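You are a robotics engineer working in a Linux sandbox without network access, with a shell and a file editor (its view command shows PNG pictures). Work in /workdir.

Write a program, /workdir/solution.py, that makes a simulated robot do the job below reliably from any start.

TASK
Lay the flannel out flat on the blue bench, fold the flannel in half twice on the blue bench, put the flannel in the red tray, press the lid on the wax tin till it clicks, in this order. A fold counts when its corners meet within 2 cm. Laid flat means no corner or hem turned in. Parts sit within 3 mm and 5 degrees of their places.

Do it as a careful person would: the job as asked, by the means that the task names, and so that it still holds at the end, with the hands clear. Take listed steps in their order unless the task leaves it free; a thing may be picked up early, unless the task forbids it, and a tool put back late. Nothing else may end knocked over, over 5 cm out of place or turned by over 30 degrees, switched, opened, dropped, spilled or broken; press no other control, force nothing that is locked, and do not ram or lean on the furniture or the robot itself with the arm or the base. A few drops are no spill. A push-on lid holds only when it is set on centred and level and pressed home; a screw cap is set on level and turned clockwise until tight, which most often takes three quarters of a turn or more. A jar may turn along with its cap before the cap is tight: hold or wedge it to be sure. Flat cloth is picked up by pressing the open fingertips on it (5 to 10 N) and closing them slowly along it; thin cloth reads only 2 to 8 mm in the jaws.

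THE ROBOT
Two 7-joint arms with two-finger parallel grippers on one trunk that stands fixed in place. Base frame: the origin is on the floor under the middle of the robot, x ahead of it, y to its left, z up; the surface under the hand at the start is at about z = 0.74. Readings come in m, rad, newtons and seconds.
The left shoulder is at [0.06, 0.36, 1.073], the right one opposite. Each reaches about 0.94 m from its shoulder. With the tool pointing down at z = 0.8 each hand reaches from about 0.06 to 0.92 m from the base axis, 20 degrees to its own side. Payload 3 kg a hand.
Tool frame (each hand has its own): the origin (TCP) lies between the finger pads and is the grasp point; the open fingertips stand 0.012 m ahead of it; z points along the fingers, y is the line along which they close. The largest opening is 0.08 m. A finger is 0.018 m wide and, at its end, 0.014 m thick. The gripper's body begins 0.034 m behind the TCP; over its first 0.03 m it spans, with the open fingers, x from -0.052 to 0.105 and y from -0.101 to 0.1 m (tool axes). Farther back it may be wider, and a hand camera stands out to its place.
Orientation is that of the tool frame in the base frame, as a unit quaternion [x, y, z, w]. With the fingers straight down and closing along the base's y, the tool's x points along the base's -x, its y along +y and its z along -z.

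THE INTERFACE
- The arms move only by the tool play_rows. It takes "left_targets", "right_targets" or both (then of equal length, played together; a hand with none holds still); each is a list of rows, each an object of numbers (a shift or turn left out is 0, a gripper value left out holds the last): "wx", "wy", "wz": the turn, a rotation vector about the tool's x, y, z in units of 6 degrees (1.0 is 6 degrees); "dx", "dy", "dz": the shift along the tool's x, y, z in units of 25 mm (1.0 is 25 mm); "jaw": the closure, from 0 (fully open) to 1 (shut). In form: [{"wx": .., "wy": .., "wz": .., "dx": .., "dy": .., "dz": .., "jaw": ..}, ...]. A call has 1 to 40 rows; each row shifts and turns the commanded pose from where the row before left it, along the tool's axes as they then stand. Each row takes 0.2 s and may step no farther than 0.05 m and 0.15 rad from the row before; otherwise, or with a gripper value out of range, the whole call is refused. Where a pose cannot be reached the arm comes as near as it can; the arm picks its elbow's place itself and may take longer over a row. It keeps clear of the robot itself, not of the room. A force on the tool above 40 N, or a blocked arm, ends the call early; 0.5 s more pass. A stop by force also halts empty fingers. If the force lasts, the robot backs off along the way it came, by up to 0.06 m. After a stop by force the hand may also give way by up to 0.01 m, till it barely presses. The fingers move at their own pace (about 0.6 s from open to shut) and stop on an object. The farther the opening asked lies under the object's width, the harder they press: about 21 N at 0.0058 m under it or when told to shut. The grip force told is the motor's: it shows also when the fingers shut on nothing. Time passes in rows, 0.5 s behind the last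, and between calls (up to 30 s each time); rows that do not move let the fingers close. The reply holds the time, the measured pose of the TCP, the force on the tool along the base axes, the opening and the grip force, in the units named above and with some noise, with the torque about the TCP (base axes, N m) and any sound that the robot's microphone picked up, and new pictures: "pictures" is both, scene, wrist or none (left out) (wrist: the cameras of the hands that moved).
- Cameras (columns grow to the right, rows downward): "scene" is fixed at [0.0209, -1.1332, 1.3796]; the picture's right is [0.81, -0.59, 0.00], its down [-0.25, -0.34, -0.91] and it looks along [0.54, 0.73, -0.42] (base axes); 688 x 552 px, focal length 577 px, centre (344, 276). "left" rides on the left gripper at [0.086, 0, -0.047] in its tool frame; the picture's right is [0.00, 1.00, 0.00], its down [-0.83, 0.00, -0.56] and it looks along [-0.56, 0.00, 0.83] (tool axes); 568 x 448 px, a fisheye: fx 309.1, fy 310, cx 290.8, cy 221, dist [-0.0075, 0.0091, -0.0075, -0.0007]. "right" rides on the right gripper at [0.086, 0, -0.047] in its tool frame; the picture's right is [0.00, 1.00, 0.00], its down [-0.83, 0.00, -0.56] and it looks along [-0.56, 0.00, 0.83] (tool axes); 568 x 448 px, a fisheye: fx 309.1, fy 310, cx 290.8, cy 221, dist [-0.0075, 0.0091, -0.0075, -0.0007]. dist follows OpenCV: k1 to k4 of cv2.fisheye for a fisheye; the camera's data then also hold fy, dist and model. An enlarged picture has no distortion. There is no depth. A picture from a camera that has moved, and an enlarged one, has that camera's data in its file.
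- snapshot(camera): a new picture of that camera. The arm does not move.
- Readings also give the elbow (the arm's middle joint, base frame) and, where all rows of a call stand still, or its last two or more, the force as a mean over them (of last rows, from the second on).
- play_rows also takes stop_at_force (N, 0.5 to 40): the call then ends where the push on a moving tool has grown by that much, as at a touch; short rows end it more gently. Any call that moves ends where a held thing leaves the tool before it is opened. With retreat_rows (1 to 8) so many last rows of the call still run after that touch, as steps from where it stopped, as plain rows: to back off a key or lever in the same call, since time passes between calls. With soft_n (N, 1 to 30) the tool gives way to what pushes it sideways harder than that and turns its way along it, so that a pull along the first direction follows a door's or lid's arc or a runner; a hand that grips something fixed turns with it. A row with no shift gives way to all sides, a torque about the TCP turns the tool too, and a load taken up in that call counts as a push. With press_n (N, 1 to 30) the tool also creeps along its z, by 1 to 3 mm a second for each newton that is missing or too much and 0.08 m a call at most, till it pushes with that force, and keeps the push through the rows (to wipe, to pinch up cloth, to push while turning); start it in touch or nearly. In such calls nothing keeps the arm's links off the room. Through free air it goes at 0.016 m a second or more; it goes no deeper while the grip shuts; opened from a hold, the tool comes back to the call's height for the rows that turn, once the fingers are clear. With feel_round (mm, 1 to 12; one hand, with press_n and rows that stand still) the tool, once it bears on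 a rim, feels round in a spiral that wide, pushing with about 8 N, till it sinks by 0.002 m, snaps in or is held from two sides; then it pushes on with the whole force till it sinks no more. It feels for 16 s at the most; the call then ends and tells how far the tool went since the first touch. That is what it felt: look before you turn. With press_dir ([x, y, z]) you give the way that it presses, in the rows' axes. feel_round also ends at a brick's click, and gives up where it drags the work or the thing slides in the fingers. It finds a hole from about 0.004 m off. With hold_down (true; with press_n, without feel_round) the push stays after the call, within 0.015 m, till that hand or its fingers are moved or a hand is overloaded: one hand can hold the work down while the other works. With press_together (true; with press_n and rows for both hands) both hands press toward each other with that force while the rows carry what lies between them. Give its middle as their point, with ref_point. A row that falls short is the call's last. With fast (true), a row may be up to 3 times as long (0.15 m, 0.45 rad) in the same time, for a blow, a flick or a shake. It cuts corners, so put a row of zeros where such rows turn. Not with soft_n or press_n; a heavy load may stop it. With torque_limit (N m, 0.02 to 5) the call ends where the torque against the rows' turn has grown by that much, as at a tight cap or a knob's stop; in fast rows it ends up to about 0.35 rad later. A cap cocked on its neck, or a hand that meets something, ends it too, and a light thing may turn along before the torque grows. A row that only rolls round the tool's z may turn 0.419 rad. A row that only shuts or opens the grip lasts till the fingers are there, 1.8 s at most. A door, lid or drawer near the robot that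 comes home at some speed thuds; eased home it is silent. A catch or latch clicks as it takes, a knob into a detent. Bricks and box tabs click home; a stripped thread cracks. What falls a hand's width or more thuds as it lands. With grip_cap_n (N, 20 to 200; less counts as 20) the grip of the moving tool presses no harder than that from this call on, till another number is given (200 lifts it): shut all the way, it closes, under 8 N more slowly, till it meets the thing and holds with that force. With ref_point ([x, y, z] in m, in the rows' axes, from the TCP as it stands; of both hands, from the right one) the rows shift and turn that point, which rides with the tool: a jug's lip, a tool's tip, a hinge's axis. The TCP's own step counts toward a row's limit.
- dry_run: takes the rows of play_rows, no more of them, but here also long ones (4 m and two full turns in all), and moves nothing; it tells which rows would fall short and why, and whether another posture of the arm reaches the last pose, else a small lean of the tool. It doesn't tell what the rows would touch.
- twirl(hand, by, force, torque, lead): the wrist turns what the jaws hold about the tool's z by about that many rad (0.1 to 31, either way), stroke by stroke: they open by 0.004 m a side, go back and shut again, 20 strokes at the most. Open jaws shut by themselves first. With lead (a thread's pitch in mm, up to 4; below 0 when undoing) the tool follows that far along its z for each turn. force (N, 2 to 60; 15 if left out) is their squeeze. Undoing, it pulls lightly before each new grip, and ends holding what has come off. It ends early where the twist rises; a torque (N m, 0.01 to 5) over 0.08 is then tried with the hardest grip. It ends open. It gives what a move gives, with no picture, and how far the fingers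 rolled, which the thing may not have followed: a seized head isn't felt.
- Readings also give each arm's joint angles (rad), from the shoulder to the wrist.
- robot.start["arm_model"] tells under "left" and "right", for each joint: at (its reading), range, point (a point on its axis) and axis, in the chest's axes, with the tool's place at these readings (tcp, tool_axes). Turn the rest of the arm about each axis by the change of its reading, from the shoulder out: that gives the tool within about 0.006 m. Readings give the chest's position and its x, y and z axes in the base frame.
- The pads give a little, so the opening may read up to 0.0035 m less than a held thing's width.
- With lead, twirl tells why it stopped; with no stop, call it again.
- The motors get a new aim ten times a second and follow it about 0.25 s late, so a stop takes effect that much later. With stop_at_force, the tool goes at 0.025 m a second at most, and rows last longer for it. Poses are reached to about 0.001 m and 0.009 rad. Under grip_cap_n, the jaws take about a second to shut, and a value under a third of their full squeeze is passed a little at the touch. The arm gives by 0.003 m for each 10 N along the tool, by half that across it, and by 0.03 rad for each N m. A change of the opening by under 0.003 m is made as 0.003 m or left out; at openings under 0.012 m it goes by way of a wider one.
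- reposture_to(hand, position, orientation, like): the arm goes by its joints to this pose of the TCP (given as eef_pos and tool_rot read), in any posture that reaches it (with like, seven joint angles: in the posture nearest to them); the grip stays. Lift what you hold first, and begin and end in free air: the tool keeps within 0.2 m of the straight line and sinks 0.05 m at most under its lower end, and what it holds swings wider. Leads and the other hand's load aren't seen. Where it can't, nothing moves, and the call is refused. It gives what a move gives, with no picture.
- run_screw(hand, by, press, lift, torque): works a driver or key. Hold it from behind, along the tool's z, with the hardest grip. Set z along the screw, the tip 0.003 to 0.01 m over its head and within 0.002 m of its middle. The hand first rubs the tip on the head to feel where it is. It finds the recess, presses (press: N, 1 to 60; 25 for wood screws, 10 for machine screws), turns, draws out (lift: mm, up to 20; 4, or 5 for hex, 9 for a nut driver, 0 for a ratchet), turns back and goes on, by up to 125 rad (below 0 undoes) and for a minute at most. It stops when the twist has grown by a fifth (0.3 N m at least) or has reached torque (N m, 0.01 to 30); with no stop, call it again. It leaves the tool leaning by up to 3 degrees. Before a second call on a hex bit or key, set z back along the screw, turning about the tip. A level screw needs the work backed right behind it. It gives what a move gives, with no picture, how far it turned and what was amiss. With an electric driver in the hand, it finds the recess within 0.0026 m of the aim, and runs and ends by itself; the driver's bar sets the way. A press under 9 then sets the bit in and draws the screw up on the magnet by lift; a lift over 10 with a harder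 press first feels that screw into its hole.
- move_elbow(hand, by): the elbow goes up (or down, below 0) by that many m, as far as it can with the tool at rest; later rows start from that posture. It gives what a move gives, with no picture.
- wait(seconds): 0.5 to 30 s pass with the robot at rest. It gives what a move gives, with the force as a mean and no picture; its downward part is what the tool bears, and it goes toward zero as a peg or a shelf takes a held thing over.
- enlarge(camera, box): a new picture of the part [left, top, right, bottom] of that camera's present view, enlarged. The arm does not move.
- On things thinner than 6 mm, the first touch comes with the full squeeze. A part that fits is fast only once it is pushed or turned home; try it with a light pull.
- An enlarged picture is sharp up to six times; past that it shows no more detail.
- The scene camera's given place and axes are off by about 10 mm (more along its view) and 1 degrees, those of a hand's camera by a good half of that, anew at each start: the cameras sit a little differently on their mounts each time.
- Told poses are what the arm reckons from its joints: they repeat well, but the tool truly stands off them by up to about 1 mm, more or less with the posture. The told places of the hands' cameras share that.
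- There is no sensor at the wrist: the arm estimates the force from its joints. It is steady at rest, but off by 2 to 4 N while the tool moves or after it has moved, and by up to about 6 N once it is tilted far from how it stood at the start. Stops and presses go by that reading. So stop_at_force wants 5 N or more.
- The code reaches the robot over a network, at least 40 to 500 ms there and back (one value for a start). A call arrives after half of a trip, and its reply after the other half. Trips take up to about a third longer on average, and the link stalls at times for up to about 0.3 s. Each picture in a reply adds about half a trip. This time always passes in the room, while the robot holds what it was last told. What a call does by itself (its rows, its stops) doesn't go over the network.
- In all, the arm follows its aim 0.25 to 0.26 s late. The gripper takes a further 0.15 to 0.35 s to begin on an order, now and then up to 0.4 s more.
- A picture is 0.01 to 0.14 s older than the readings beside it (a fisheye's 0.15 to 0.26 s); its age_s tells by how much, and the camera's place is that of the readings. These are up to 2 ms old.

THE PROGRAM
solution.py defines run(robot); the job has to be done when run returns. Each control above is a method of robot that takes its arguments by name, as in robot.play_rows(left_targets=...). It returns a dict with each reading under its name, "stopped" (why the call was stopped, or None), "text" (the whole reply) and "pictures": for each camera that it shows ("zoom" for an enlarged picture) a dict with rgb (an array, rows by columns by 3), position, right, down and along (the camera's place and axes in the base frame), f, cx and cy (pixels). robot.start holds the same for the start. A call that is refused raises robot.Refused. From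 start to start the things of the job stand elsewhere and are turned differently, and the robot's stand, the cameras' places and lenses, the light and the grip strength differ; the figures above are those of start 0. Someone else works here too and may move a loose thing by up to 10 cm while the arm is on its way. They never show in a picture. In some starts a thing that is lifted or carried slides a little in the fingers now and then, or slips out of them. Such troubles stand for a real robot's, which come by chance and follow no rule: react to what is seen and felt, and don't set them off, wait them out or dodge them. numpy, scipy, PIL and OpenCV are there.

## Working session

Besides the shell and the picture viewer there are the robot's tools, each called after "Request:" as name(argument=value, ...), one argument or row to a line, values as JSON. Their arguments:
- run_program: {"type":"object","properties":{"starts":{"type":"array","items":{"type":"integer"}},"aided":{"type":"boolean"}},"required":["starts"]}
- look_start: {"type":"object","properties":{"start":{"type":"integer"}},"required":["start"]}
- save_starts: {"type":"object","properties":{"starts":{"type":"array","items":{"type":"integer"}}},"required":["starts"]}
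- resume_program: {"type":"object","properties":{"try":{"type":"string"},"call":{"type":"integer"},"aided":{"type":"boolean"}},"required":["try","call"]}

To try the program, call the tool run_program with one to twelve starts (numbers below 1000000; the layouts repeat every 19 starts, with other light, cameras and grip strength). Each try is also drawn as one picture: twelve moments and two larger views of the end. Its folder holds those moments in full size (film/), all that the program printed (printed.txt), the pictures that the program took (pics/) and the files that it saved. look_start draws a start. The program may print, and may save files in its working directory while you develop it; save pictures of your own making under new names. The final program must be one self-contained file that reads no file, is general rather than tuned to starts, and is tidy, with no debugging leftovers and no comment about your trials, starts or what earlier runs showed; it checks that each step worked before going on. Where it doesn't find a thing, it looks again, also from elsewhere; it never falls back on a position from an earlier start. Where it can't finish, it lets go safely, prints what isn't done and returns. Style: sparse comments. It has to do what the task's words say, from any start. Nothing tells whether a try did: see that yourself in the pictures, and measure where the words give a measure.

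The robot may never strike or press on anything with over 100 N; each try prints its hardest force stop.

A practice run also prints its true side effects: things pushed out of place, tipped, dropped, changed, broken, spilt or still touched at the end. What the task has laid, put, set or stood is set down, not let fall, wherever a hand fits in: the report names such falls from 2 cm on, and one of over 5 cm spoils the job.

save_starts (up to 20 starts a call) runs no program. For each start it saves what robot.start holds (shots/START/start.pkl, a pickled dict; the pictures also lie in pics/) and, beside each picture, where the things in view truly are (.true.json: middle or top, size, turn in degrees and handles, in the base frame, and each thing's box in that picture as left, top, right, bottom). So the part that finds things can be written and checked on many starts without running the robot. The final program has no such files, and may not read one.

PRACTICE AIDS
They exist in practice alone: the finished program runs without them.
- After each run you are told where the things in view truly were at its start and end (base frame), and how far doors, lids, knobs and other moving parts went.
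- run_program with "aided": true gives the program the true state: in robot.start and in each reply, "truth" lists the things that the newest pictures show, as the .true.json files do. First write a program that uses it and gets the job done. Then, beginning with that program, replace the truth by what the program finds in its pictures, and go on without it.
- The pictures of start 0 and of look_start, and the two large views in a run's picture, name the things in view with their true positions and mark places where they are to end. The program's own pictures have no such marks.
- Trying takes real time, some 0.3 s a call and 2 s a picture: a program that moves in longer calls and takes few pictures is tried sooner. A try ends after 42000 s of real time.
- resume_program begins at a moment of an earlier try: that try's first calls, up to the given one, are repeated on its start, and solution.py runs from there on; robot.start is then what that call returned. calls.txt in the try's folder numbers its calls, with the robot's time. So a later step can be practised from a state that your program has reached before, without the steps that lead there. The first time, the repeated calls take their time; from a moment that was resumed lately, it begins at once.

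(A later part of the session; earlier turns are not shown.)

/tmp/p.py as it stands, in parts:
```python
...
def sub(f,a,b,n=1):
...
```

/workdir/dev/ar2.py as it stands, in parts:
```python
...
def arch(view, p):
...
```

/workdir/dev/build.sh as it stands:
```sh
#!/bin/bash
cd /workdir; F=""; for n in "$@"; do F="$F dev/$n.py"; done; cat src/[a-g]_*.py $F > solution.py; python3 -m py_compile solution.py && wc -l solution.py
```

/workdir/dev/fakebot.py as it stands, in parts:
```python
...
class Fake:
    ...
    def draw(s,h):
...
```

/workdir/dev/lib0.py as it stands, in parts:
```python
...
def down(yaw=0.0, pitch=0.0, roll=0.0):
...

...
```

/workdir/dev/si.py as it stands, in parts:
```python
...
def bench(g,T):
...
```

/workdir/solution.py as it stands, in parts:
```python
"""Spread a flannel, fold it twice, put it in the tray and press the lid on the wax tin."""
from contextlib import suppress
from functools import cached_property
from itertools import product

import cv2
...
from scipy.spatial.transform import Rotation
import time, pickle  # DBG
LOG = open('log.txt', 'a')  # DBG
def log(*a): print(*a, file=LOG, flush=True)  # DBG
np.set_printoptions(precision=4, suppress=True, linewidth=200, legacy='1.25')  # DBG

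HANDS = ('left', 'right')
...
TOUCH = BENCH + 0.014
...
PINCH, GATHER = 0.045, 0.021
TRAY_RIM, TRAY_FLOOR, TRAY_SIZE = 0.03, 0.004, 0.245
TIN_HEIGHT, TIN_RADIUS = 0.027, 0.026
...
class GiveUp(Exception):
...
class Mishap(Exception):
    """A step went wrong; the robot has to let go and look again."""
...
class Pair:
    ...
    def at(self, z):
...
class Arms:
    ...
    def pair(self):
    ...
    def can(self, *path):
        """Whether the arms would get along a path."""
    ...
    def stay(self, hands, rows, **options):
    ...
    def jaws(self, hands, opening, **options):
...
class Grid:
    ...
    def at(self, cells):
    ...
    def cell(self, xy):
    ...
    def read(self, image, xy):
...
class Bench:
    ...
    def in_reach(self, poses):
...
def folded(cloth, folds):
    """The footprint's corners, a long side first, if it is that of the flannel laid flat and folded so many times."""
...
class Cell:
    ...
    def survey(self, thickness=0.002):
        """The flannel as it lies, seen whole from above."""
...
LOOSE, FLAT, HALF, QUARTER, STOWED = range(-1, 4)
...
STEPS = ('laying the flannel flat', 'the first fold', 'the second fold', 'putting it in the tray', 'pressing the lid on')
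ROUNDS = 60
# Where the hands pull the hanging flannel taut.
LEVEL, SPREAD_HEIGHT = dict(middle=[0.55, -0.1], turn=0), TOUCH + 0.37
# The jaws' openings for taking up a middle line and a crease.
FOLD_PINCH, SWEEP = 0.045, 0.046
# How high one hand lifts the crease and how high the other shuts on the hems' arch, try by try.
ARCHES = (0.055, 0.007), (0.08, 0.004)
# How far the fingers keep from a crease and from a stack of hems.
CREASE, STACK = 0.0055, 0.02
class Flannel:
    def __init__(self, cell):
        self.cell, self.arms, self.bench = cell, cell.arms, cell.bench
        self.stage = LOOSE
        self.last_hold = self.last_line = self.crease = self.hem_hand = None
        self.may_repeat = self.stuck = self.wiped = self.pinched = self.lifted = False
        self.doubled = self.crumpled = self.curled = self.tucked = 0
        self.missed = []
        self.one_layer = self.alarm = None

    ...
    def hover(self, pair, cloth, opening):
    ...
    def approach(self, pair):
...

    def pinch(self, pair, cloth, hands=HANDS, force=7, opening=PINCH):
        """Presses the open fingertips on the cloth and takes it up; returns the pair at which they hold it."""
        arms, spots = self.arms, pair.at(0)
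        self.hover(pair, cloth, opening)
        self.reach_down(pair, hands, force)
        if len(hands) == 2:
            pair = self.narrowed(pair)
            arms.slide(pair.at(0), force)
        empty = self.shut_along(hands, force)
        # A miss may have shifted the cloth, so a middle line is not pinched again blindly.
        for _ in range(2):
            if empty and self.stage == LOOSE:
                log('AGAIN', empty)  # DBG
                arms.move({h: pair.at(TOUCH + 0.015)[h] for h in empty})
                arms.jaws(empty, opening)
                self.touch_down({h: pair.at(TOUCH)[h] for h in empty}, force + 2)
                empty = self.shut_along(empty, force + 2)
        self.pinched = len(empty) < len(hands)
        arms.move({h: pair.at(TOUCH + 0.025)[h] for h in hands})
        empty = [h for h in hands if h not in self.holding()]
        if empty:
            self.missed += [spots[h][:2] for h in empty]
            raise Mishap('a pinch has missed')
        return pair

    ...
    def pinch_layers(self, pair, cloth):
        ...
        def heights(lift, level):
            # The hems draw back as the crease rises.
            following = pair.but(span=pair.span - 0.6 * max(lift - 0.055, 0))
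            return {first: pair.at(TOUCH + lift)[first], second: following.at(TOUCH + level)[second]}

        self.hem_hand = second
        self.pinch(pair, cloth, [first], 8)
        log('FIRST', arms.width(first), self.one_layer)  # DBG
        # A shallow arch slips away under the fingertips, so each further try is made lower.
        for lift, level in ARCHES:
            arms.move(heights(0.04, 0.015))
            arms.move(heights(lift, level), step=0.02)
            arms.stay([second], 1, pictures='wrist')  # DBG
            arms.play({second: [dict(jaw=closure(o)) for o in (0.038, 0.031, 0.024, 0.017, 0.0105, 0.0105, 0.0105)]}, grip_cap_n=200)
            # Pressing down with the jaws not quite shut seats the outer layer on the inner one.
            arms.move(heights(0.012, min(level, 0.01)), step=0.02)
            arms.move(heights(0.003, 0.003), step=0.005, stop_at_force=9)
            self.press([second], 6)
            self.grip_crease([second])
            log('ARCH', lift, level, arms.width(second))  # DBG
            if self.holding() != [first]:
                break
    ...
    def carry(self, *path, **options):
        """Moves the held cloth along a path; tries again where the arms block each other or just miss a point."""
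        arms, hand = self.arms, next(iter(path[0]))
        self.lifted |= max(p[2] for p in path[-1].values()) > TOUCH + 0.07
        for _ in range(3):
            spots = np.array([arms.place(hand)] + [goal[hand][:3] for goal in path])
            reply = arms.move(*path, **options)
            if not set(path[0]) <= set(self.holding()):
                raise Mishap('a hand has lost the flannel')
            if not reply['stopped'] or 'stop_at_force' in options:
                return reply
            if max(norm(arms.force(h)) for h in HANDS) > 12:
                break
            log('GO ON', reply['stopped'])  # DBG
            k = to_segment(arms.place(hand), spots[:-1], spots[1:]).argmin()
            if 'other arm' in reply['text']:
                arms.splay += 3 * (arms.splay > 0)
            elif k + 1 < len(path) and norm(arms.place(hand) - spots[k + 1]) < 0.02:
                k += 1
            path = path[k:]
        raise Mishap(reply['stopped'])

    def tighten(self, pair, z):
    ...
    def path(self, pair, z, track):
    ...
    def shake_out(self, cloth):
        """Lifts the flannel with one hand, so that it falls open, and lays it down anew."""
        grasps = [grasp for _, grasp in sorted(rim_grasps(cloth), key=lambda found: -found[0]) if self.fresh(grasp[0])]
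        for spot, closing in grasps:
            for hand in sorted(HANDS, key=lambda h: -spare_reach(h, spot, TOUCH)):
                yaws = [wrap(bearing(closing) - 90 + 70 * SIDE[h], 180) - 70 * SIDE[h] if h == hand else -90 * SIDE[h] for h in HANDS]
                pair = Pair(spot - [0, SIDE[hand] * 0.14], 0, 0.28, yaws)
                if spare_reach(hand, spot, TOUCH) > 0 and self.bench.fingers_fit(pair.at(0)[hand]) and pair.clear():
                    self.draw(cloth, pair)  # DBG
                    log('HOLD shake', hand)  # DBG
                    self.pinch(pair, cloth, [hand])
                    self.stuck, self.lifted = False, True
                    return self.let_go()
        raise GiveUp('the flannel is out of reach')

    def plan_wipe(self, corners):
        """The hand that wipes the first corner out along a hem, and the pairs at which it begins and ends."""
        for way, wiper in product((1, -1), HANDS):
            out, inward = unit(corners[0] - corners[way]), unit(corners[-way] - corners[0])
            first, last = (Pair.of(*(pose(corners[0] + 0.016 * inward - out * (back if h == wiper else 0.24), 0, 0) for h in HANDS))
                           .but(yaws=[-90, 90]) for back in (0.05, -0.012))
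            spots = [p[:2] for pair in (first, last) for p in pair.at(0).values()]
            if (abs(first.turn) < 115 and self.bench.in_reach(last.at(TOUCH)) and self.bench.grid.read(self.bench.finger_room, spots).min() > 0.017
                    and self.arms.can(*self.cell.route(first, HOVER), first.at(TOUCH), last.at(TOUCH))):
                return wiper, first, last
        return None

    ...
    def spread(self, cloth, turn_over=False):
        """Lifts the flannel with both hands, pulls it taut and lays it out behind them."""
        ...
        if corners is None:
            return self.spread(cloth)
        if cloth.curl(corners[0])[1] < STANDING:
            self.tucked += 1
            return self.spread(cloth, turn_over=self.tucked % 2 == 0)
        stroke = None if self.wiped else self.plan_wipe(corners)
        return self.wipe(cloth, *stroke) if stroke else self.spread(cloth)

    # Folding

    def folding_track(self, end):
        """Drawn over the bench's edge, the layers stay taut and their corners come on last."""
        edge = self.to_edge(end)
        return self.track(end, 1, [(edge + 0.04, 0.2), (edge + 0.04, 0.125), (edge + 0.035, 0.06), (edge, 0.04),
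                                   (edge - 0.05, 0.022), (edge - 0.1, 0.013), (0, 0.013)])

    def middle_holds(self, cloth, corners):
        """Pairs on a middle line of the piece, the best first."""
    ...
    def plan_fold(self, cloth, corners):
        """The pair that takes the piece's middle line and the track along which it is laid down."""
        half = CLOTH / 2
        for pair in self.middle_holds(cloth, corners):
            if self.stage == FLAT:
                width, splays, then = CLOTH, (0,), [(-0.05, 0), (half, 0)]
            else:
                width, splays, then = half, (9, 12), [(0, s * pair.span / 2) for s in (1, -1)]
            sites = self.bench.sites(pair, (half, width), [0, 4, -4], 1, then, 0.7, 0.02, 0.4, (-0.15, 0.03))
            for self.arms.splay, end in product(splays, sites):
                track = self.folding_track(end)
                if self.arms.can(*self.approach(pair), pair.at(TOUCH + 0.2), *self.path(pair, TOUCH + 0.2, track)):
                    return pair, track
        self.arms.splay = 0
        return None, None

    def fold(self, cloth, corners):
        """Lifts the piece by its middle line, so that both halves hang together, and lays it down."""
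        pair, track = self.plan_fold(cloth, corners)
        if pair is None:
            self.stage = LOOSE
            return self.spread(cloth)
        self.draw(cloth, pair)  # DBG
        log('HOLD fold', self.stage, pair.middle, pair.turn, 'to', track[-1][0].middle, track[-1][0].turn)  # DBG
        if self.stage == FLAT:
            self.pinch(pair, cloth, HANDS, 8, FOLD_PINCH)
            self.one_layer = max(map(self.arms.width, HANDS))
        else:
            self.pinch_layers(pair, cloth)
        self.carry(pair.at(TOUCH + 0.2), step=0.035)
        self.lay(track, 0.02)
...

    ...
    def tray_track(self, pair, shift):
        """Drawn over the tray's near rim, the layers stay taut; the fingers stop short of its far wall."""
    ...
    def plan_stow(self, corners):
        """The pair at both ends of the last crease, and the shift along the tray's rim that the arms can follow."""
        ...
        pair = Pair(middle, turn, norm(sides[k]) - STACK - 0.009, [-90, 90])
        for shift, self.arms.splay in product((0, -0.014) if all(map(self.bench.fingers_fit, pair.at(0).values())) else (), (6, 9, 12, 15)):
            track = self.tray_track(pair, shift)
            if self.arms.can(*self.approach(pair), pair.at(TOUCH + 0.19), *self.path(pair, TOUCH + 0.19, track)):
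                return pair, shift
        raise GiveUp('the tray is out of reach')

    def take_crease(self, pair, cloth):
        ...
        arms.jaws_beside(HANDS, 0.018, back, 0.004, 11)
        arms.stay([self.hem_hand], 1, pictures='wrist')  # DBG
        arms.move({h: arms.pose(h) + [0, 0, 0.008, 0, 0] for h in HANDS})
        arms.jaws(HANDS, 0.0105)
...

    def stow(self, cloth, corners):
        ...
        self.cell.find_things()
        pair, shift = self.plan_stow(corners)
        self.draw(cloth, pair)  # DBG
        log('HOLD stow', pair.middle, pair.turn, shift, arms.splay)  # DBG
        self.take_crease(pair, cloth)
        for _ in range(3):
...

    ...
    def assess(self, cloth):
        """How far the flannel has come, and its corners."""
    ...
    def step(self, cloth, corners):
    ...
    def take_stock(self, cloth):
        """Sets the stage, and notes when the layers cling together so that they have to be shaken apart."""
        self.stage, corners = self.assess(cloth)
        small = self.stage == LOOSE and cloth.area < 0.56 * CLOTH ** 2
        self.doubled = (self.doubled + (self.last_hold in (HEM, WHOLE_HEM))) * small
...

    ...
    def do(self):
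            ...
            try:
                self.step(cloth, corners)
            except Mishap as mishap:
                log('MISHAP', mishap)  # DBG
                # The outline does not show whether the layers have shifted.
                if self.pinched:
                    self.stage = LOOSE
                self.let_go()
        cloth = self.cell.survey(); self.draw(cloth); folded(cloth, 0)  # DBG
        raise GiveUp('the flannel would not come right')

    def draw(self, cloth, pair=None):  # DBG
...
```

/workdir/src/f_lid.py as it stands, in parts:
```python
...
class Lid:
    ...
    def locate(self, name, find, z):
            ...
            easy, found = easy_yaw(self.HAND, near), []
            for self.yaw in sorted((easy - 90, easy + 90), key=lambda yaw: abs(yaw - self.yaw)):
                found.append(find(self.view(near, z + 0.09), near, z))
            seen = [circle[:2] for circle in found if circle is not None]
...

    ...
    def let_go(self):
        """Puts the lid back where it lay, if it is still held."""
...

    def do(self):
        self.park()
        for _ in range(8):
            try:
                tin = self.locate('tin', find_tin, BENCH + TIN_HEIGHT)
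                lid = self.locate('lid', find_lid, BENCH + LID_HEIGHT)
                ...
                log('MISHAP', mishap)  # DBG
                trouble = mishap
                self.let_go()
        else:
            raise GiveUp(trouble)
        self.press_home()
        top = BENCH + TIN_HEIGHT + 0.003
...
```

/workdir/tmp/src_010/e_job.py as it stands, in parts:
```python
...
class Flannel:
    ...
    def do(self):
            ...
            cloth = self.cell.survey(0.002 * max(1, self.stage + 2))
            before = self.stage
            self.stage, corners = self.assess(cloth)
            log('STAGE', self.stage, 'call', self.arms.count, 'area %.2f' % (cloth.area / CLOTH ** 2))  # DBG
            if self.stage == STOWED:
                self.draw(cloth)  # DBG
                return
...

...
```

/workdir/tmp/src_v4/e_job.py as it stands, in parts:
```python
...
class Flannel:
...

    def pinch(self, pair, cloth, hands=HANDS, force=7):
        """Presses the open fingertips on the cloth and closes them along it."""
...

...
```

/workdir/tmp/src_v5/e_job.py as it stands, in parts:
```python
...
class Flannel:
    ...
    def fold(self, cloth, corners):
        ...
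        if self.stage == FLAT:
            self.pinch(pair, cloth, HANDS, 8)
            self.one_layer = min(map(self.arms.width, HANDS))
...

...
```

```bash
cd /workdir; cat src/b_vis.py; sed -n 1,80p dev/fakebot.py
```

```text
# ---------------------------------------------------------------- cameras

class View:
    """A hand camera's picture with its lens; mount corrects the told place (shift, turn) in the camera's axes."""

    def __init__(self, picture, hand, mount=None):
        self.rgb = np.ascontiguousarray(picture['rgb'])
        self.hand = hand
        self.k = np.array(picture['dist']) if picture.get('model') == 'fisheye' else None
        self.f = np.array([picture['f'], picture.get('fy', picture['f'])])
        self.c = np.array([picture['cx'], picture['cy']])
        self.above_fingers = self.c[1] + 0.29 * self.f[1]
        self.told_place = np.array(picture['position'], float)
        self.told_axes = Rotation.from_matrix(np.c_[picture['right'], picture['down'], picture['along']]).as_matrix()
        self.correct(np.zeros(6) if mount is None else mount)

    def correct(self, mount):
        self.place = self.told_place + self.told_axes @ mount[:3]
        self.axes = self.told_axes @ Rotation.from_rotvec(mount[3:6]).as_matrix()

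    def bend(self, t):
        t2 = t * t
        return t * (1 + t2 * (self.k[0] + t2 * (self.k[1] + t2 * (self.k[2] + t2 * self.k[3]))))

    def project(self, points):
        q = (np.asarray(points, float) - self.place) @ self.axes
        if self.k is None:
            scale = 1 / np.maximum(q[..., 2], 1e-6)
        else:
            r = np.hypot(q[..., 0], q[..., 1]) + 1e-12
            t = np.arctan2(r, q[..., 2])
            scale = np.where(t < 1.3, self.bend(t), 9.0) / r
        return q[..., :2] * scale[..., None] * self.f + self.c

    def rays(self, pixels):
        n = (np.asarray(pixels, float) - self.c) / self.f
        r = norm(n) + 1e-12
        t = np.arctan(r) if self.k is None else r.copy()
        for _ in range(0 if self.k is None else 4):
            t += r - self.bend(t)
        return np.concatenate([n * (np.sin(t) / r)[..., None], np.cos(t)[..., None]], -1) @ self.axes.T

    def sample(self, image, xy, z):
        uv = self.project(np.dstack([xy, np.full(xy.shape[:2], z)])).astype(np.float32)
        return cv2.remap(image, uv[..., 0], uv[..., 1], cv2.INTER_LINEAR)

    def hit(self, pixels, z):
        d = self.rays(pixels)
        return self.place + d * ((z - self.place[2]) / np.minimum(d[..., 2], -1e-3))[..., None]


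class Grid:
    """A level raster over the bench; rows run along x, columns along y."""

    def __init__(self, low, high, step):
        self.low, self.step = np.array(low, float), step
        self.shape = tuple(np.ceil((np.array(high) - self.low) / step).astype(int))
        self.xy = self.low + np.stack(np.mgrid[:self.shape[0], :self.shape[1]], -1) * step

    def at(self, cells):
        return self.low + np.asarray(cells, float)[..., ::-1] * self.step

    def cell(self, xy):
        return ((np.asarray(xy, float)[..., :2] - self.low) / self.step)[..., ::-1]

    def read(self, image, xy):
        c = np.rint(self.cell(xy)).astype(int)
        return image[np.clip(c[..., 1], 0, self.shape[0] - 1), np.clip(c[..., 0], 0, self.shape[1] - 1)]

    def warp(self, view, z, *images, lowest=None):
        """The images as seen from above on the level z, and where they cover the raster."""
        uv = view.project(np.dstack([self.xy, np.full(self.shape, z)])).astype(np.float32)
        h, w = view.rgb.shape[:2]
        seen = (uv[..., 0] > 1) & (uv[..., 0] < w - 2) & (uv[..., 1] > 1) & (uv[..., 1] < (lowest or h - 2))
        return (*(cv2.remap(image, uv[..., 0], uv[..., 1], cv2.INTER_LINEAR) for image in images), seen)


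def tones(view, sigma):
    """Yellowness and redness, both nearly independent of the brightness."""
    r, g, b = cv2.split(blur(view.rgb, sigma) + 6)
    return ((r + g) / 2 - b) / ((r + g) / 2 + b), (r - g) / (r + g)


def disc(radius):
    return cv2.getStructuringElement(cv2.MORPH_ELLIPSE, (2 * int(radius) + 1,) * 2)


def grow(mask, radius):
    return cv2.dilate(mask.astype(np.uint8), disc(radius)) > 0


def shrink(mask, radius):
    return cv2.erode(mask.astype(np.uint8), disc(radius)) > 0


def largest(mask):
    n, labels, stats, _ = cv2.connectedComponentsWithStats(mask.astype(np.uint8), connectivity=4)
    return labels == 1 + np.argmax(stats[1:, 4]) if n > 1 else np.zeros(mask.shape, bool)


def blur(image, sigma):
    return cv2.GaussianBlur(image.astype(np.float32), (0, 0), sigma)


def local_mean(image, mask, sigma):
    return blur(image * mask, sigma) / (blur(mask, sigma) + 1e-6)


def grain(view, grid, z):
    """The bench's fine mottling as seen from above, and where it is to be seen."""
    yellow, red = tones(view, 1.5)
    blue = ((yellow < -0.045) & (red < 0.02) & (view.rgb.max(2) > 45)).astype(np.float32)
    light, blue, seen = grid.warp(view, z, np.log(view.rgb.astype(np.float32).sum(2) + 10), blue)
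    ok = shrink((blue > 0.99) & seen, 4).astype(np.float32)
    return np.clip((local_mean(light, ok, 1.0) - local_mean(light, ok, 5)) * ok, -0.03, 0.03), ok


def match_grain(views, grid, z, reach):
    """Rows of (view, other view, likeness, pixel, other pixel) for patches of the bench that two views share."""
    maps = [grain(v, grid, z) for v in views]
    half, found = 20, []
    edge = half + reach
    cover = [cv2.blur(ok, (2 * half + 1,) * 2) for _, ok in maps]
    spots = [(i, j) for i in range(edge, grid.shape[0] - edge, 26) for j in range(edge, grid.shape[1] - edge, 26)]
    for a, b in ((a, b) for a in range(len(views)) for b in range(a)):
        for i, j in spots:
            if min(cover[a][i, j], cover[b][i, j]) < 0.85:
                continue
            score = cv2.matchTemplate(maps[b][0][i - edge:i + edge + 1, j - edge:j + edge + 1],
                                      maps[a][0][i - half:i + half + 1, j - half:j + half + 1], cv2.TM_CCOEFF_NORMED)
            _, best, _, (u, v) = cv2.minMaxLoc(score)
            if best < 0.3 or not (0 < u < 2 * reach and 0 < v < 2 * reach):
                continue
            du, dv = ((p - m) / (2 * (2 * best - p - m) + 1e-9) for m, p in
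                      ((score[v, u - 1], score[v, u + 1]), (score[v - 1, u], score[v + 1, u])))
            here, there = grid.at([[j, i], [j + u + du - reach, i + v + dv - reach]])
            found.append((a, b, best, *views[a].project([*here, z]), *views[b].project([*there, z])))
    return np.array(found).reshape(-1, 7)


def calibrate(views):
    """The mounts of both hand cameras, from how their views of the bench's grain fit together."""
    grid = Grid([0.2, -0.8], [1.05, 0.6], 0.002)
    spread = np.array(([0.005] * 3 + [0.01] * 3) * 2)
    x = np.zeros(12)

    def mount(x):
        mounts = dict(zip(HANDS, (x * spread).reshape(2, 6)))
        for v in views:
            v.correct(mounts[v.hand])
        return mounts

    def gaps(x):
        mount(x)
        out = np.zeros((len(pairs), 2))
        for n, v in enumerate(views):
            for side, sign in ((0, 1), (1, -1)):
                pick = pairs[:, side] == n
                out[pick] += sign * v.hit(pairs[pick, 3 + 2 * side:5 + 2 * side], BENCH)[:, :2]
        return out * pairs[:, 2:3]

    for reach, scale in ((20, 0.003), (8, 0.001), (3, 0.0006)):
        mount(x)
        pairs = match_grain(views, grid, BENCH, reach)
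        if len(pairs) < 30:
            break
        x = least_squares(lambda x: np.r_[gaps(x).ravel() / scale, 0.6 * x], x, loss='cauchy').x
    log('CAL', len(pairs), (norm(gaps(x)) < 0.001).sum(), repr(x * spread))  # DBG
    return mount(x)
"""Kinematic stand-in with drawn pictures, to catch slips in the code before a real try."""
import os,sys,json,glob,pickle,traceback
os.makedirs('/workdir/tmp/fake',exist_ok=True); os.chdir('/workdir/tmp/fake')
exec(compile(open('/workdir/solution.py').read(),'/workdir/solution.py','exec'))
L=pickle.load(open('../layouts.pkl','rb'))
class Fake:
    class Refused(Exception): pass
    def __init__(s,n):
        s.start=pickle.load(open(f'/workdir/shots/{n}/start.pkl','rb')); T=L[n]
        s.cam={h:s.start['pictures'][h] for h in HANDS}
        s.p={h:np.array(s.start[h+'_eef_pos']) for h in HANDS}; s.r={h:Rotation.from_quat(s.start[h+'_tool_rot']) for h in HANDS}
        s.w=dict.fromkeys(HANDS,0.08); s.t=0; s.edge=T['blue bench']['top'][0]-.3375
        s.tray=np.array(T['red tray']['centre'][:2]); s.tin=np.array(T['wax tin']['centre'][:2]); s.lid=np.array(T['wax tin lid']['centre'][:2]); s.lidz=.752
        s.poly=np.array(T['flannel']['corners'])[:,:2]; c=s.poly.mean(0); s.poly=c+(s.poly-c)*1.15
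        s.tex=cv2.GaussianBlur(np.random.rand(1200,1200).astype(np.float32),(0,0),2)*2+0.0
        s.worst=dict(reach=1,gap=1,arm=1,yaw=0,room=1); s.held=None
        s.start['pictures']={h:s.draw(h) for h in HANDS}
    def draw(s,h):
        R=s.r[h]; pic=dict(s.cam[h]); pic.update(position=s.p[h]+R.apply([.086,0,-.047]),right=R.apply([0,1,0]),down=R.apply(unit([-.83,0,-.56])),along=R.apply(unit([-.56,0,.83])))
        v=View(pic,h); px=np.stack(np.meshgrid(np.arange(568),np.arange(448)),-1); d=v.rays(px)
        hit=lambda z:(v.place+d*((z-v.place[2])/np.minimum(d[...,2],-1e-3))[...,None])[...,:2]
        q=hit(.74); m=((q+[0,1.2])/.002).astype(np.float32)
        im=np.array([80,105,140.])*(cv2.remap(s.tex,m[...,0],m[...,1],1,borderMode=cv2.BORDER_REFLECT)[...,None]*.5+.5)
        im[q[...,0]<s.edge-.008]=(40,50,45)
        im[abs(hit(.77)-s.tray).max(-1)<.1225]=(190,60,55)
        im[norm(hit(.767)-s.tin)<.025]=(200,150,50)
        r=norm(hit(s.lidz)-s.lid); im[r<.028]=(30,50,100); im[abs(r-.019)<.0012]=(200,200,200)
        q=hit(.743); P=s.poly if cross(s.poly,np.roll(s.poly,-1,0)).sum()>0 else s.poly[::-1]
        a=np.clip(np.min([cross(unit(b-a),q-a) for a,b in zip(P,np.roll(P,-1,0))],0)/.0012+.5,0,1)[...,None]
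        im=im*(1-a)+a*np.array([200,170,50])
        pic['rgb']=im.clip(0,255).astype(np.uint8); return pic
    def dry_run(s,**k):
        assert all(len(r)<=40 for r in k.values()); return dict(text='every row is in reach')
    def reposture_to(s,**k): raise s.Refused()
    def wait(s,seconds): return s.play_rows(right_targets=[{}])
    def play_rows(s,left_targets=None,right_targets=None,pictures=None,**o):
        rows={h:r for h,r in zip(HANDS,(left_targets,right_targets)) if r}
        n={len(r) for r in rows.values()}; assert len(n)==1 and 1<=max(n)<=40,n
        stopped=None; sound=''
        for k in range(max(n)):
            for h,r in rows.items():
                g=lambda a:r[k].get(a,0); d=np.array([g('dx'),g('dy'),g('dz')])*.025; w=np.radians([g('wx'),g('wy'),g('wz')])*6
                assert norm(d)<=.05 and norm(w)<=(.419 if norm(w[:2])+norm(d)<1e-9 else .15),(d,w)
                s.p[h]=s.p[h]+s.r[h].apply(d); s.r[h]=s.r[h]*Rotation.from_rotvec(w)
                atlid=norm(s.p[h][:2]-s.lid)<.01
                if 'press_n' in o:
                    s.p[h][2]=.754 if not atlid else .774 if s.held else .780
                    if atlid and o['press_n']>20: sound='heard: snap'
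                if 'jaw' in r[k]:
                    s.w[h]=.08*(1-r[k]['jaw'])
                    if s.w[h]<.001 and s.p[h][2]<.768: s.w[h]=.055 if atlid else .003; s.held=h if atlid else None
                    elif s.held==h: s.held=None
                if s.held==h: s.lid=s.p[h][:2].copy(); s.lidz=s.p[h][2]-.003
            ax={h:s.r[h].as_matrix() for h in HANDS}
            P={h:np.r_[s.p[h],wrap(bearing(ax[h][:,1])-90-easy_yaw(h,s.p[h][:2]))+easy_yaw(h,s.p[h][:2])] for h in HANDS}
            now=dict(reach=min(spare_reach(h,s.p[h][:2],s.p[h][2],np.degrees(np.arctan2(ax[h][0,2],-ax[h][2,2]))) for h in HANDS),gap=body_gap(P['left'],P['right']),arm=arm_gap(s.p['left'][:2],s.p['right'][:2]),yaw=-max(abs(P[h][3]-easy_yaw(h,P[h][:2])) for h in HANDS))
            for a,v in now.items():
                if v<s.worst[a]: s.worst[a]=round(float(v),3); s.worst[a+'@']=round(s.t)
            s.t+=.2
            if o.get('stop_at_force')==6 and len(rows)==2 and norm(s.p['left']-s.p['right'])>s.taut: stopped='force'; break
        s.t+=.8
        out=dict(t=round(s.t,1),stopped=stopped,text=sound,pictures={h:s.draw(h) for h in rows} if pictures else {})
        for h in HANDS: out.update({h+'_eef_pos':list(s.p[h]),h+'_tool_rot':list(s.r[h].as_quat()),h+'_grip_width':s.w[h],h+'_contact_force':[0,0,7*('press_n' in o)],h+'_gripper_force':30,h+'_joint angles':[0]*7,h+'_elbow':[0,0,0],h+'_ft_torque':[0,0,0]})
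        return out
real_lay=Flannel.lay
def lay(self,track,step):
    pair=track[-1][0]; way=np.sign((pair.middle-track[0][0].middle)@heading(pair.turn))
    real_lay(self,track,step); f=self.arms.robot; f.n+=self.stage==LOOSE
    if self.stage==LOOSE and f.n>1: pair=pair.but(middle=pair.middle+way*heading(pair.turn)*.05)
    box=lambda a,l,w:[(a,-w/2),(a,w/2),(a-l,w/2),(a-l,-w/2)]
    P={LOOSE:[(.02,-.22),(.02,.22),(-.22,0)] if f.n==1 else [(.012,-.165),(.012,.1),(-.1,.165),(-.318,.165),(-.318,-.165)] if f.n==2 else box(.012,.33,.33),FLAT:box(.012,.165,.33),HALF:box(.012,.165,.165),QUARTER:box(.063,.165,.165)}[self.stage]
    f.poly=pair.middle+np.array(P)@np.array([way*heading(pair.turn),heading(pair.turn+90)]); f.taut=.24
Flannel.lay=lay
real_stow=Flannel.stow
def stow(self,*a):
    real_stow(self,*a); f=self.arms.robot; f.poly=f.tray+np.array([(.085,-.085),(.085,.085),(-.085,.085),(-.085,-.085)])
Flannel.stow=stow
real_layers=Flannel.pinch_layers
def layers(self,*a):
    self.one_layer=.002; real_layers(self,*a)
```

```bash
cd /workdir; cat /tmp/p.py; cat > /tmp/e1.py <<'E'
exec(open('/tmp/p.py').read())
G='/workdir/src/g_run.py'; F='/workdir/src/f_lid.py'
sub(A,"from contextlib import suppress\nfrom functools import cached_property\nfrom itertools import product\n","import time\nfrom contextlib import suppress\nfrom functools import cached_property\nfrom itertools import cycle, product\n")
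sub(A,"import time, pickle  # DBG","import pickle  # DBG")
sub(E,"ROUNDS = 60\n","# The flannel is given up after so many steps, or so many seconds.\nROUNDS, PATIENCE = 100, 32000\n")
sub(E,"""# The jaws' openings for taking up a middle line and a crease.
FOLD_PINCH, SWEEP = 0.045, 0.046
# How high one hand lifts the crease and how high the other shuts on the hems' arch, try by try.
ARCHES = (0.055, 0.007), (0.08, 0.004)
""","""# The jaws' opening for sweeping a crease up.
SWEEP = 0.046
# How high one hand lifts the crease and how high the other shuts on the hems' arch.
ARCHES, LOW_ARCH = ((0.07, 0.007), (0.055, 0.007)), (0.08, 0.004)
""")
sub(E,"        self.missed = []\n        self.one_layer","        self.missed, self.arches = [], cycle(ARCHES)\n        self.one_layer")
sub(E,"def pinch(self, pair, cloth, hands=HANDS, force=7, opening=PINCH):","def pinch(self, pair, cloth, hands=HANDS, force=7):")
sub(E,"        arms, spots = self.arms, pair.at(0)\n        self.hover(pair, cloth, opening)","        arms, spots = self.arms, pair.at(0)\n        self.hover(pair, cloth, PINCH)")
sub(E,"                arms.jaws(empty, opening)","                arms.jaws(empty, PINCH)")
sub(E,"self.pinch(pair, cloth, HANDS, 8, FOLD_PINCH)","self.pinch(pair, cloth, HANDS, 8)")
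sub(E,"""        # A shallow arch slips away under the fingertips, so each further try is made lower.
        for lift, level in ARCHES:""","""        # A shallow arch slips away under the fingertips, so an empty hand tries again lower down.
        for lift, level in (next(self.arches), LOW_ARCH):""")
sub(E,"            arms.stay([second], 1, pictures='wrist')  # DBG\n","")
sub(E,"        arms.stay([self.hem_hand], 1, pictures='wrist')  # DBG\n","")
sub(E,"""        raise GiveUp('the flannel is out of reach')
""","""        if not self.missed:
            raise GiveUp('the flannel is out of reach')
        self.missed = []
""")
sub(E,"""            for self.arms.splay, end in product(splays, sites):
                track = self.folding_track(end)
""","""            for splay, end in product(splays, sites):
                self.arms.splay, track = splay, self.folding_track(end)
""")
sub(E,"""        for shift, self.arms.splay in product((0, -0.014) if all(map(self.bench.fingers_fit, pair.at(0).values())) else (), (6, 9, 12, 15)):
            track = self.tray_track(pair, shift)
            if self.arms.can(*self.approach(pair), pair.at(TOUCH + 0.19), *self.path(pair, TOUCH + 0.19, track)):
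                return pair, shift
        raise GiveUp('the tray is out of reach')
""","""        if all(map(self.bench.fingers_fit, pair.at(0).values())):
            for shift, splay in product((0, -0.014), (6, 9, 12, 15)):
                self.arms.splay, track = splay, self.tray_track(pair, shift)
                if self.arms.can(*self.approach(pair), pair.at(TOUCH + 0.19), *self.path(pair, TOUCH + 0.19, track)):
                    return pair, shift
        self.arms.splay = 0
        return None, None
""")
sub(E,"""        pair, track = self.plan_fold(cloth, corners)
        if pair is None:
            self.stage = LOOSE
            return self.spread(cloth)
""","""        pair, track = self.plan_fold(cloth, corners)
        if pair is None:
            return self.begin_again(cloth)
""")
sub(E,"""        pair, shift = self.plan_stow(corners)
""","""        pair, shift = self.plan_stow(corners)
        if pair is None:
            return self.begin_again(cloth)
""")
sub(E,"""    # Folding
""","""    def begin_again(self, cloth):
        print(f'Trying again: the arms find no way for {STEPS[self.stage + 1]}.')
        self.stage = LOOSE
        self.spread(cloth)

    # Folding
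""")
sub(E,"""        self.stage, corners = self.assess(cloth)
        small""","""        before = self.stage
        self.stage, corners = self.assess(cloth)
        if self.stage < before:
            print(f'Trying again: {STEPS[before + 1]} has not come out right.')
        small""")
sub(E,"""    def do(self):
        for _ in range(ROUNDS):
            self.arms.splay = 0
""","""    def do(self):
        deadline = time.time() + PATIENCE
        for steps_left in range(ROUNDS, -1, -1):
            self.arms.splay = 0
""")
sub(E,"""                return
            try:
                self.step(cloth, corners)
            except Mishap as mishap:
                log('MISHAP', mishap)  # DBG
""","""                return
            if not steps_left or time.time() > deadline:
                raise GiveUp('the flannel would not come right')
            try:
                self.step(cloth, corners)
            except Mishap as mishap:
                log('MISHAP', mishap)  # DBG
                print(f'Trying again: {mishap}.')
""")
sub(E,"""        cloth = self.cell.survey(); self.draw(cloth); folded(cloth, 0)  # DBG
        raise GiveUp('the flannel would not come right')
""","")
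sub(E,"""        raise Mishap(reply['stopped'])
""","""        raise Mishap('an arm was stopped on its way')
""")
sub(F,"""            for self.yaw in sorted((easy - 90, easy + 90), key=lambda yaw: abs(yaw - self.yaw)):
""","""            for yaw in sorted((easy - 90, easy + 90), key=lambda yaw: abs(yaw - self.yaw)):
                self.yaw = yaw
""")
sub(F,"""                trouble = mishap
                self.let_go()
        else:
            raise GiveUp(trouble)
""","""                print(f'Trying again: {mishap}.')
                self.let_go()
        else:
            raise GiveUp('the lid would not go on')
""")
E
python3 /tmp/e1.py; cat > dev/clean.sh <<'E'
#!/bin/bash
cd /workdir; cat src/[a-g]_*.py | grep -v '# DBG$' | python3 -c "
import sys,re
s=re.sub(r'\n{4,}','\n\n\n',sys.stdin.read())
open('solution.py','w').write(s)"; python3 -m py_compile solution.py && wc -l solution.py
E
chmod +x dev/clean.sh; dev/build.sh; timeout 200 python3 dev/fakebot.py 18 13 4 2>&1 | tail -20; sed -n 80,120p dev/fakebot.py
```

```text
import re
def sub(f,a,b,n=1):
    s=open(f).read(); assert s.count(a)>=1,(f,a); assert n!=1 or s.count(a)==1,(f,a,s.count(a)); open(f,'w').write(s.replace(a,b))
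def between(f,a,b,new):
    s=open(f).read(); i=s.index(a); j=s.index(b,i); open(f,'w').write(s[:i]+new+s[j:])
A,C,D,E='src/a_core.py','src/c_find.py','src/d_plan.py','src/e_job.py'
1873 solution.py
The flannel lies folded in the tray and the lid has clicked home.
18 t 254 cpu 58 reach=0.013 gap=0.021 arm=0.087 yaw=-105.084 room=1 reach@=88 -1 -1 -1 0 1 2 3 E {}
The flannel lies folded in the tray and the lid has clicked home.
13 t 242 cpu 50 reach=-0.002 gap=0.024 arm=0.089 yaw=-107.464 room=1 reach@=76 -1 -1 -1 0 1 2 3 E {}
The flannel lies folded in the tray and the lid has clicked home.
4 t 260 cpu 56 reach=0.0 gap=0.024 arm=0.099 yaw=-90.0 room=1 reach@=126 -1 -1 -1 0 1 2 3 E {}
    self.one_layer=.002; real_layers(self,*a)
Flannel.pinch_layers=layers
for n in map(int,sys.argv[1:]):
    f=Fake(n); f.n=0; f.taut=.41; t=time.process_time(); LOG=open(f'log{n}.txt','w')
    try: run(f)
    except Exception: print(traceback.format_exc()[-420:]); sys.exit()
    print(n,'t',round(f.t),'cpu',round(time.process_time()-t),*[f'{k}={v}' for k,v in f.worst.items() if '@' not in k or k=='reach@'],*[l.split()[1] if l[0]=='S' else l.strip()[7:30] for l in open(f'log{n}.txt') if l.startswith(('STAGE','MISHAP','LID DONE'))],flush=True)
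```

```bash
cd /workdir; dev/clean.sh; grep -nE "DBG|log\(|pickle|truth|open\(|imwrite|\.count\b|draw" solution.py | grep -v "np.log" ; python3 -m pyflakes solution.py 2>&1 | head; python3 - <<'E'
import ast,re,collections
s=open('solution.py').read();t=ast.parse(s)
names=collections.Counter(re.findall(r'\w+',s))
for n in ast.walk(t):
    if isinstance(n,(ast.FunctionDef,ast.ClassDef)) and names[n.name]<2: print('unused def',n.name)
    if isinstance(n,ast.Name) and isinstance(n.ctx,ast.Store) and names[n.id]<2: print('unused name',n.id)
    if isinstance(n,ast.Attribute) and isinstance(n.ctx,ast.Store) and len(re.findall(r'\.'+n.attr+r'\b',s))<2: print('unused attr',n.attr)
    if isinstance(n,ast.FunctionDef):
        st={m.id for m in ast.walk(n) if isinstance(m,ast.Name) and isinstance(m.ctx,ast.Store)}|{a.arg for a in n.args.args}
        ld={m.id for m in ast.walk(n) if isinstance(m,ast.Name) and isinstance(m.ctx,ast.Load)}
        u=st-ld-{'_','self'}
        if u: print('unused local',n.name,u)
print(max(map(len,s.splitlines())),sum(len(l)>140 for l in s.splitlines()), sum('#' in l for l in s.splitlines()))
E
grep -n "#" solution.py | cut -c1-170; timeout 200 python3 dev/fakebot.py 17 2 2>&1 | tail
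```

```text
1804 solution.py
157:        """How much cloth the two pinches draw from between the hands."""
569:        profiles.append(np.where(steps.count(1) > 100, np.ma.median(steps, 1).filled(0), 0))
836:        """The start and the end of a long free strip for one hand to draw the flannel along and two to take it up from."""
1139:        """The pair drawn in by as much as its pinches will take up."""
1193:            # The hems draw back as the crease rises.
1278:        """Lets go with the fingertips pressed down and slides them on, which draws the pinched ridges flat."""
1285:        """Lets the flannel hang from one hand and draws it out to a strip on a free part of the bench."""
python3.13: No module named pyflakes
unused name TRAY_FLOOR
147 1 38
35:# ---------------------------------------------------------------- geometry
85:# ---------------------------------------------------------------- arms
190:        # Tilts both hands toward their cameras, which keeps the wrists apart over a narrow span.
329:# ---------------------------------------------------------------- cameras
499:# ---------------------------------------------------------------- finding things
634:            # The wax has the flannel's colour.
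765:# ---------------------------------------------------------------- planning
767:# A grasp is a spot and the direction along which the fingers close. It lies this far from an edge
768:# that runs beside the fingers, and this far from one that the outer finger stands on.
770:# A corner that is pinched may stay turned in, so the fingers keep this much farther off.
772:# A corner that falls this far short of its place is turned in.
774:# A turned corner that is higher than this stands up; a lower one is likely to be tucked under.
784:        # The hands keep this side of far, for the wall behind the bench.
822:        # A brushed tin slides aside, whereas the tray turns into the way of what catches its corner.
897:            # Each camera points away from the other hand, or at the robot.
1010:# ---------------------------------------------------------------- looking round
1079:# ---------------------------------------------------------------- the flannel
1084:# The flannel is given up after so many steps, or so many seconds.
1086:# Where the hands pull the hanging flannel taut.
1088:# The jaws' opening for sweeping a crease up.
1090:# How high one hand lifts the crease and how high the other shuts on the hems' arch.
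1092:# How far the fingers keep from a crease and from a stack of hems.
1106:    # Handling
1132:        # A tall heap can look moved from close by, so the same lie is not doubted twice.
1166:        # A miss may have shifted the cloth, so a middle line is not pinched again blindly.
1193:            # The hems draw back as the crease rises.
1199:        # A shallow arch slips away under the fingertips, so an empty hand tries again lower down.
1204:            # Pressing down with the jaws not quite shut seats the outer layer on the inner one.
1316:    # Spreading
1329:            # The edge that was held last may be a fold; hems run from the point that hung lowest.
1337:                # Close to a shoulder, the arm presses unsteadily.
1414:        # Only with the same face up does the held hem come to lie flat.
1456:    # Folding
1476:                # This corner will lie on top in the end, where nothing keeps a curl down.
1516:    # Stowing
1587:            # A corner that stands up may keep its curl however often it is wiped or laid anew.
1635:                # The outline does not show whether the layers have shifted.
1641:# ---------------------------------------------------------------- the lid
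The flannel lies folded in the tray and the lid has clicked home.
17 t 253 cpu 51 reach=0.003 gap=0.023 arm=0.092 yaw=-94.291 room=1 reach@=124
The flannel lies folded in the tray and the lid has clicked home.
2 t 245 cpu 43 reach=0.013 gap=0.024 arm=0.089 yaw=-90.173 room=1 reach@=86
```

```bash
cd /workdir; exec 2>&1; python3 - <<'E'
exec(open('/tmp/p.py').read())
sub(A,"TRAY_RIM, TRAY_FLOOR, TRAY_SIZE = 0.03, 0.004, 0.245","TRAY_RIM, TRAY_SIZE = 0.03, 0.245")
sub(E,"""            if (abs(first.turn) < 115 and self.bench.in_reach(last.at(TOUCH)) and self.bench.grid.read(self.bench.finger_room, spots).min() > 0.017
""","""            if (abs(first.turn) < 115 and self.bench.in_reach(last.at(TOUCH))
                    and self.bench.grid.read(self.bench.finger_room, spots).min() > 0.017
""")
E
dev/clean.sh; awk 'length>140' solution.py | wc -l; timeout 100 python3 dev/fakebot.py 14; rm -rf tmp/src_v14; cp -r src tmp/src_v14; cp solution.py tmp/solution_final1.py; md5sum solution.py; sed -n 1600,1642p solution.py; ls runs | sed 's/.*start//' | sort -nu | tail -5; df -h . | tail -1
```

```text
1805 solution.py
0
The flannel lies folded in the tray and the lid has clicked home.
14 t 310 cpu 53 reach=0.004 gap=0.014 arm=0.089 yaw=-114.309 room=1 reach@=52
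1eaa7e7d6c7006580b6282e7154ddbaf  solution.py
        elif self.stage > LOOSE:
            self.fold(cloth, corners)
        else:
            self.straighten(cloth)

    def take_stock(self, cloth):
        """Sets the stage, and notes when the layers cling together so that they have to be shaken apart."""
        before = self.stage
        self.stage, corners = self.assess(cloth)
        if self.stage < before:
            print(f'Trying again: {STEPS[before + 1]} has not come out right.')
        small = self.stage == LOOSE and cloth.area < 0.56 * CLOTH ** 2
        self.doubled = (self.doubled + (self.last_hold in (HEM, WHOLE_HEM))) * small
        self.crumpled = (self.crumpled + 1) * small
        if self.doubled > 2 or self.crumpled > 7:
            self.stuck, self.doubled, self.crumpled = True, 0, 0
        self.last_hold, self.pinched, self.lifted = None, False, False
        return corners

    def undone(self):
        return STEPS[self.stage + 1:]

    def do(self):
        deadline = time.time() + PATIENCE
        for steps_left in range(ROUNDS, -1, -1):
            self.arms.splay = 0
            cloth = self.cell.survey(0.002 * max(1, self.stage + 2))
            corners = self.take_stock(cloth)
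            if self.stage == STOWED:
                return
            if not steps_left or time.time() > deadline:
                raise GiveUp('the flannel would not come right')
            try:
                self.step(cloth, corners)
            except Mishap as mishap:
                print(f'Trying again: {mishap}.')
                # The outline does not show whether the layers have shifted.
                if self.pinched:
                    self.stage = LOOSE
                self.let_go()


# ---------------------------------------------------------------- the lid
139
141
142
145
149
/dev/vda        252G  2.5G   79G   4% /
```

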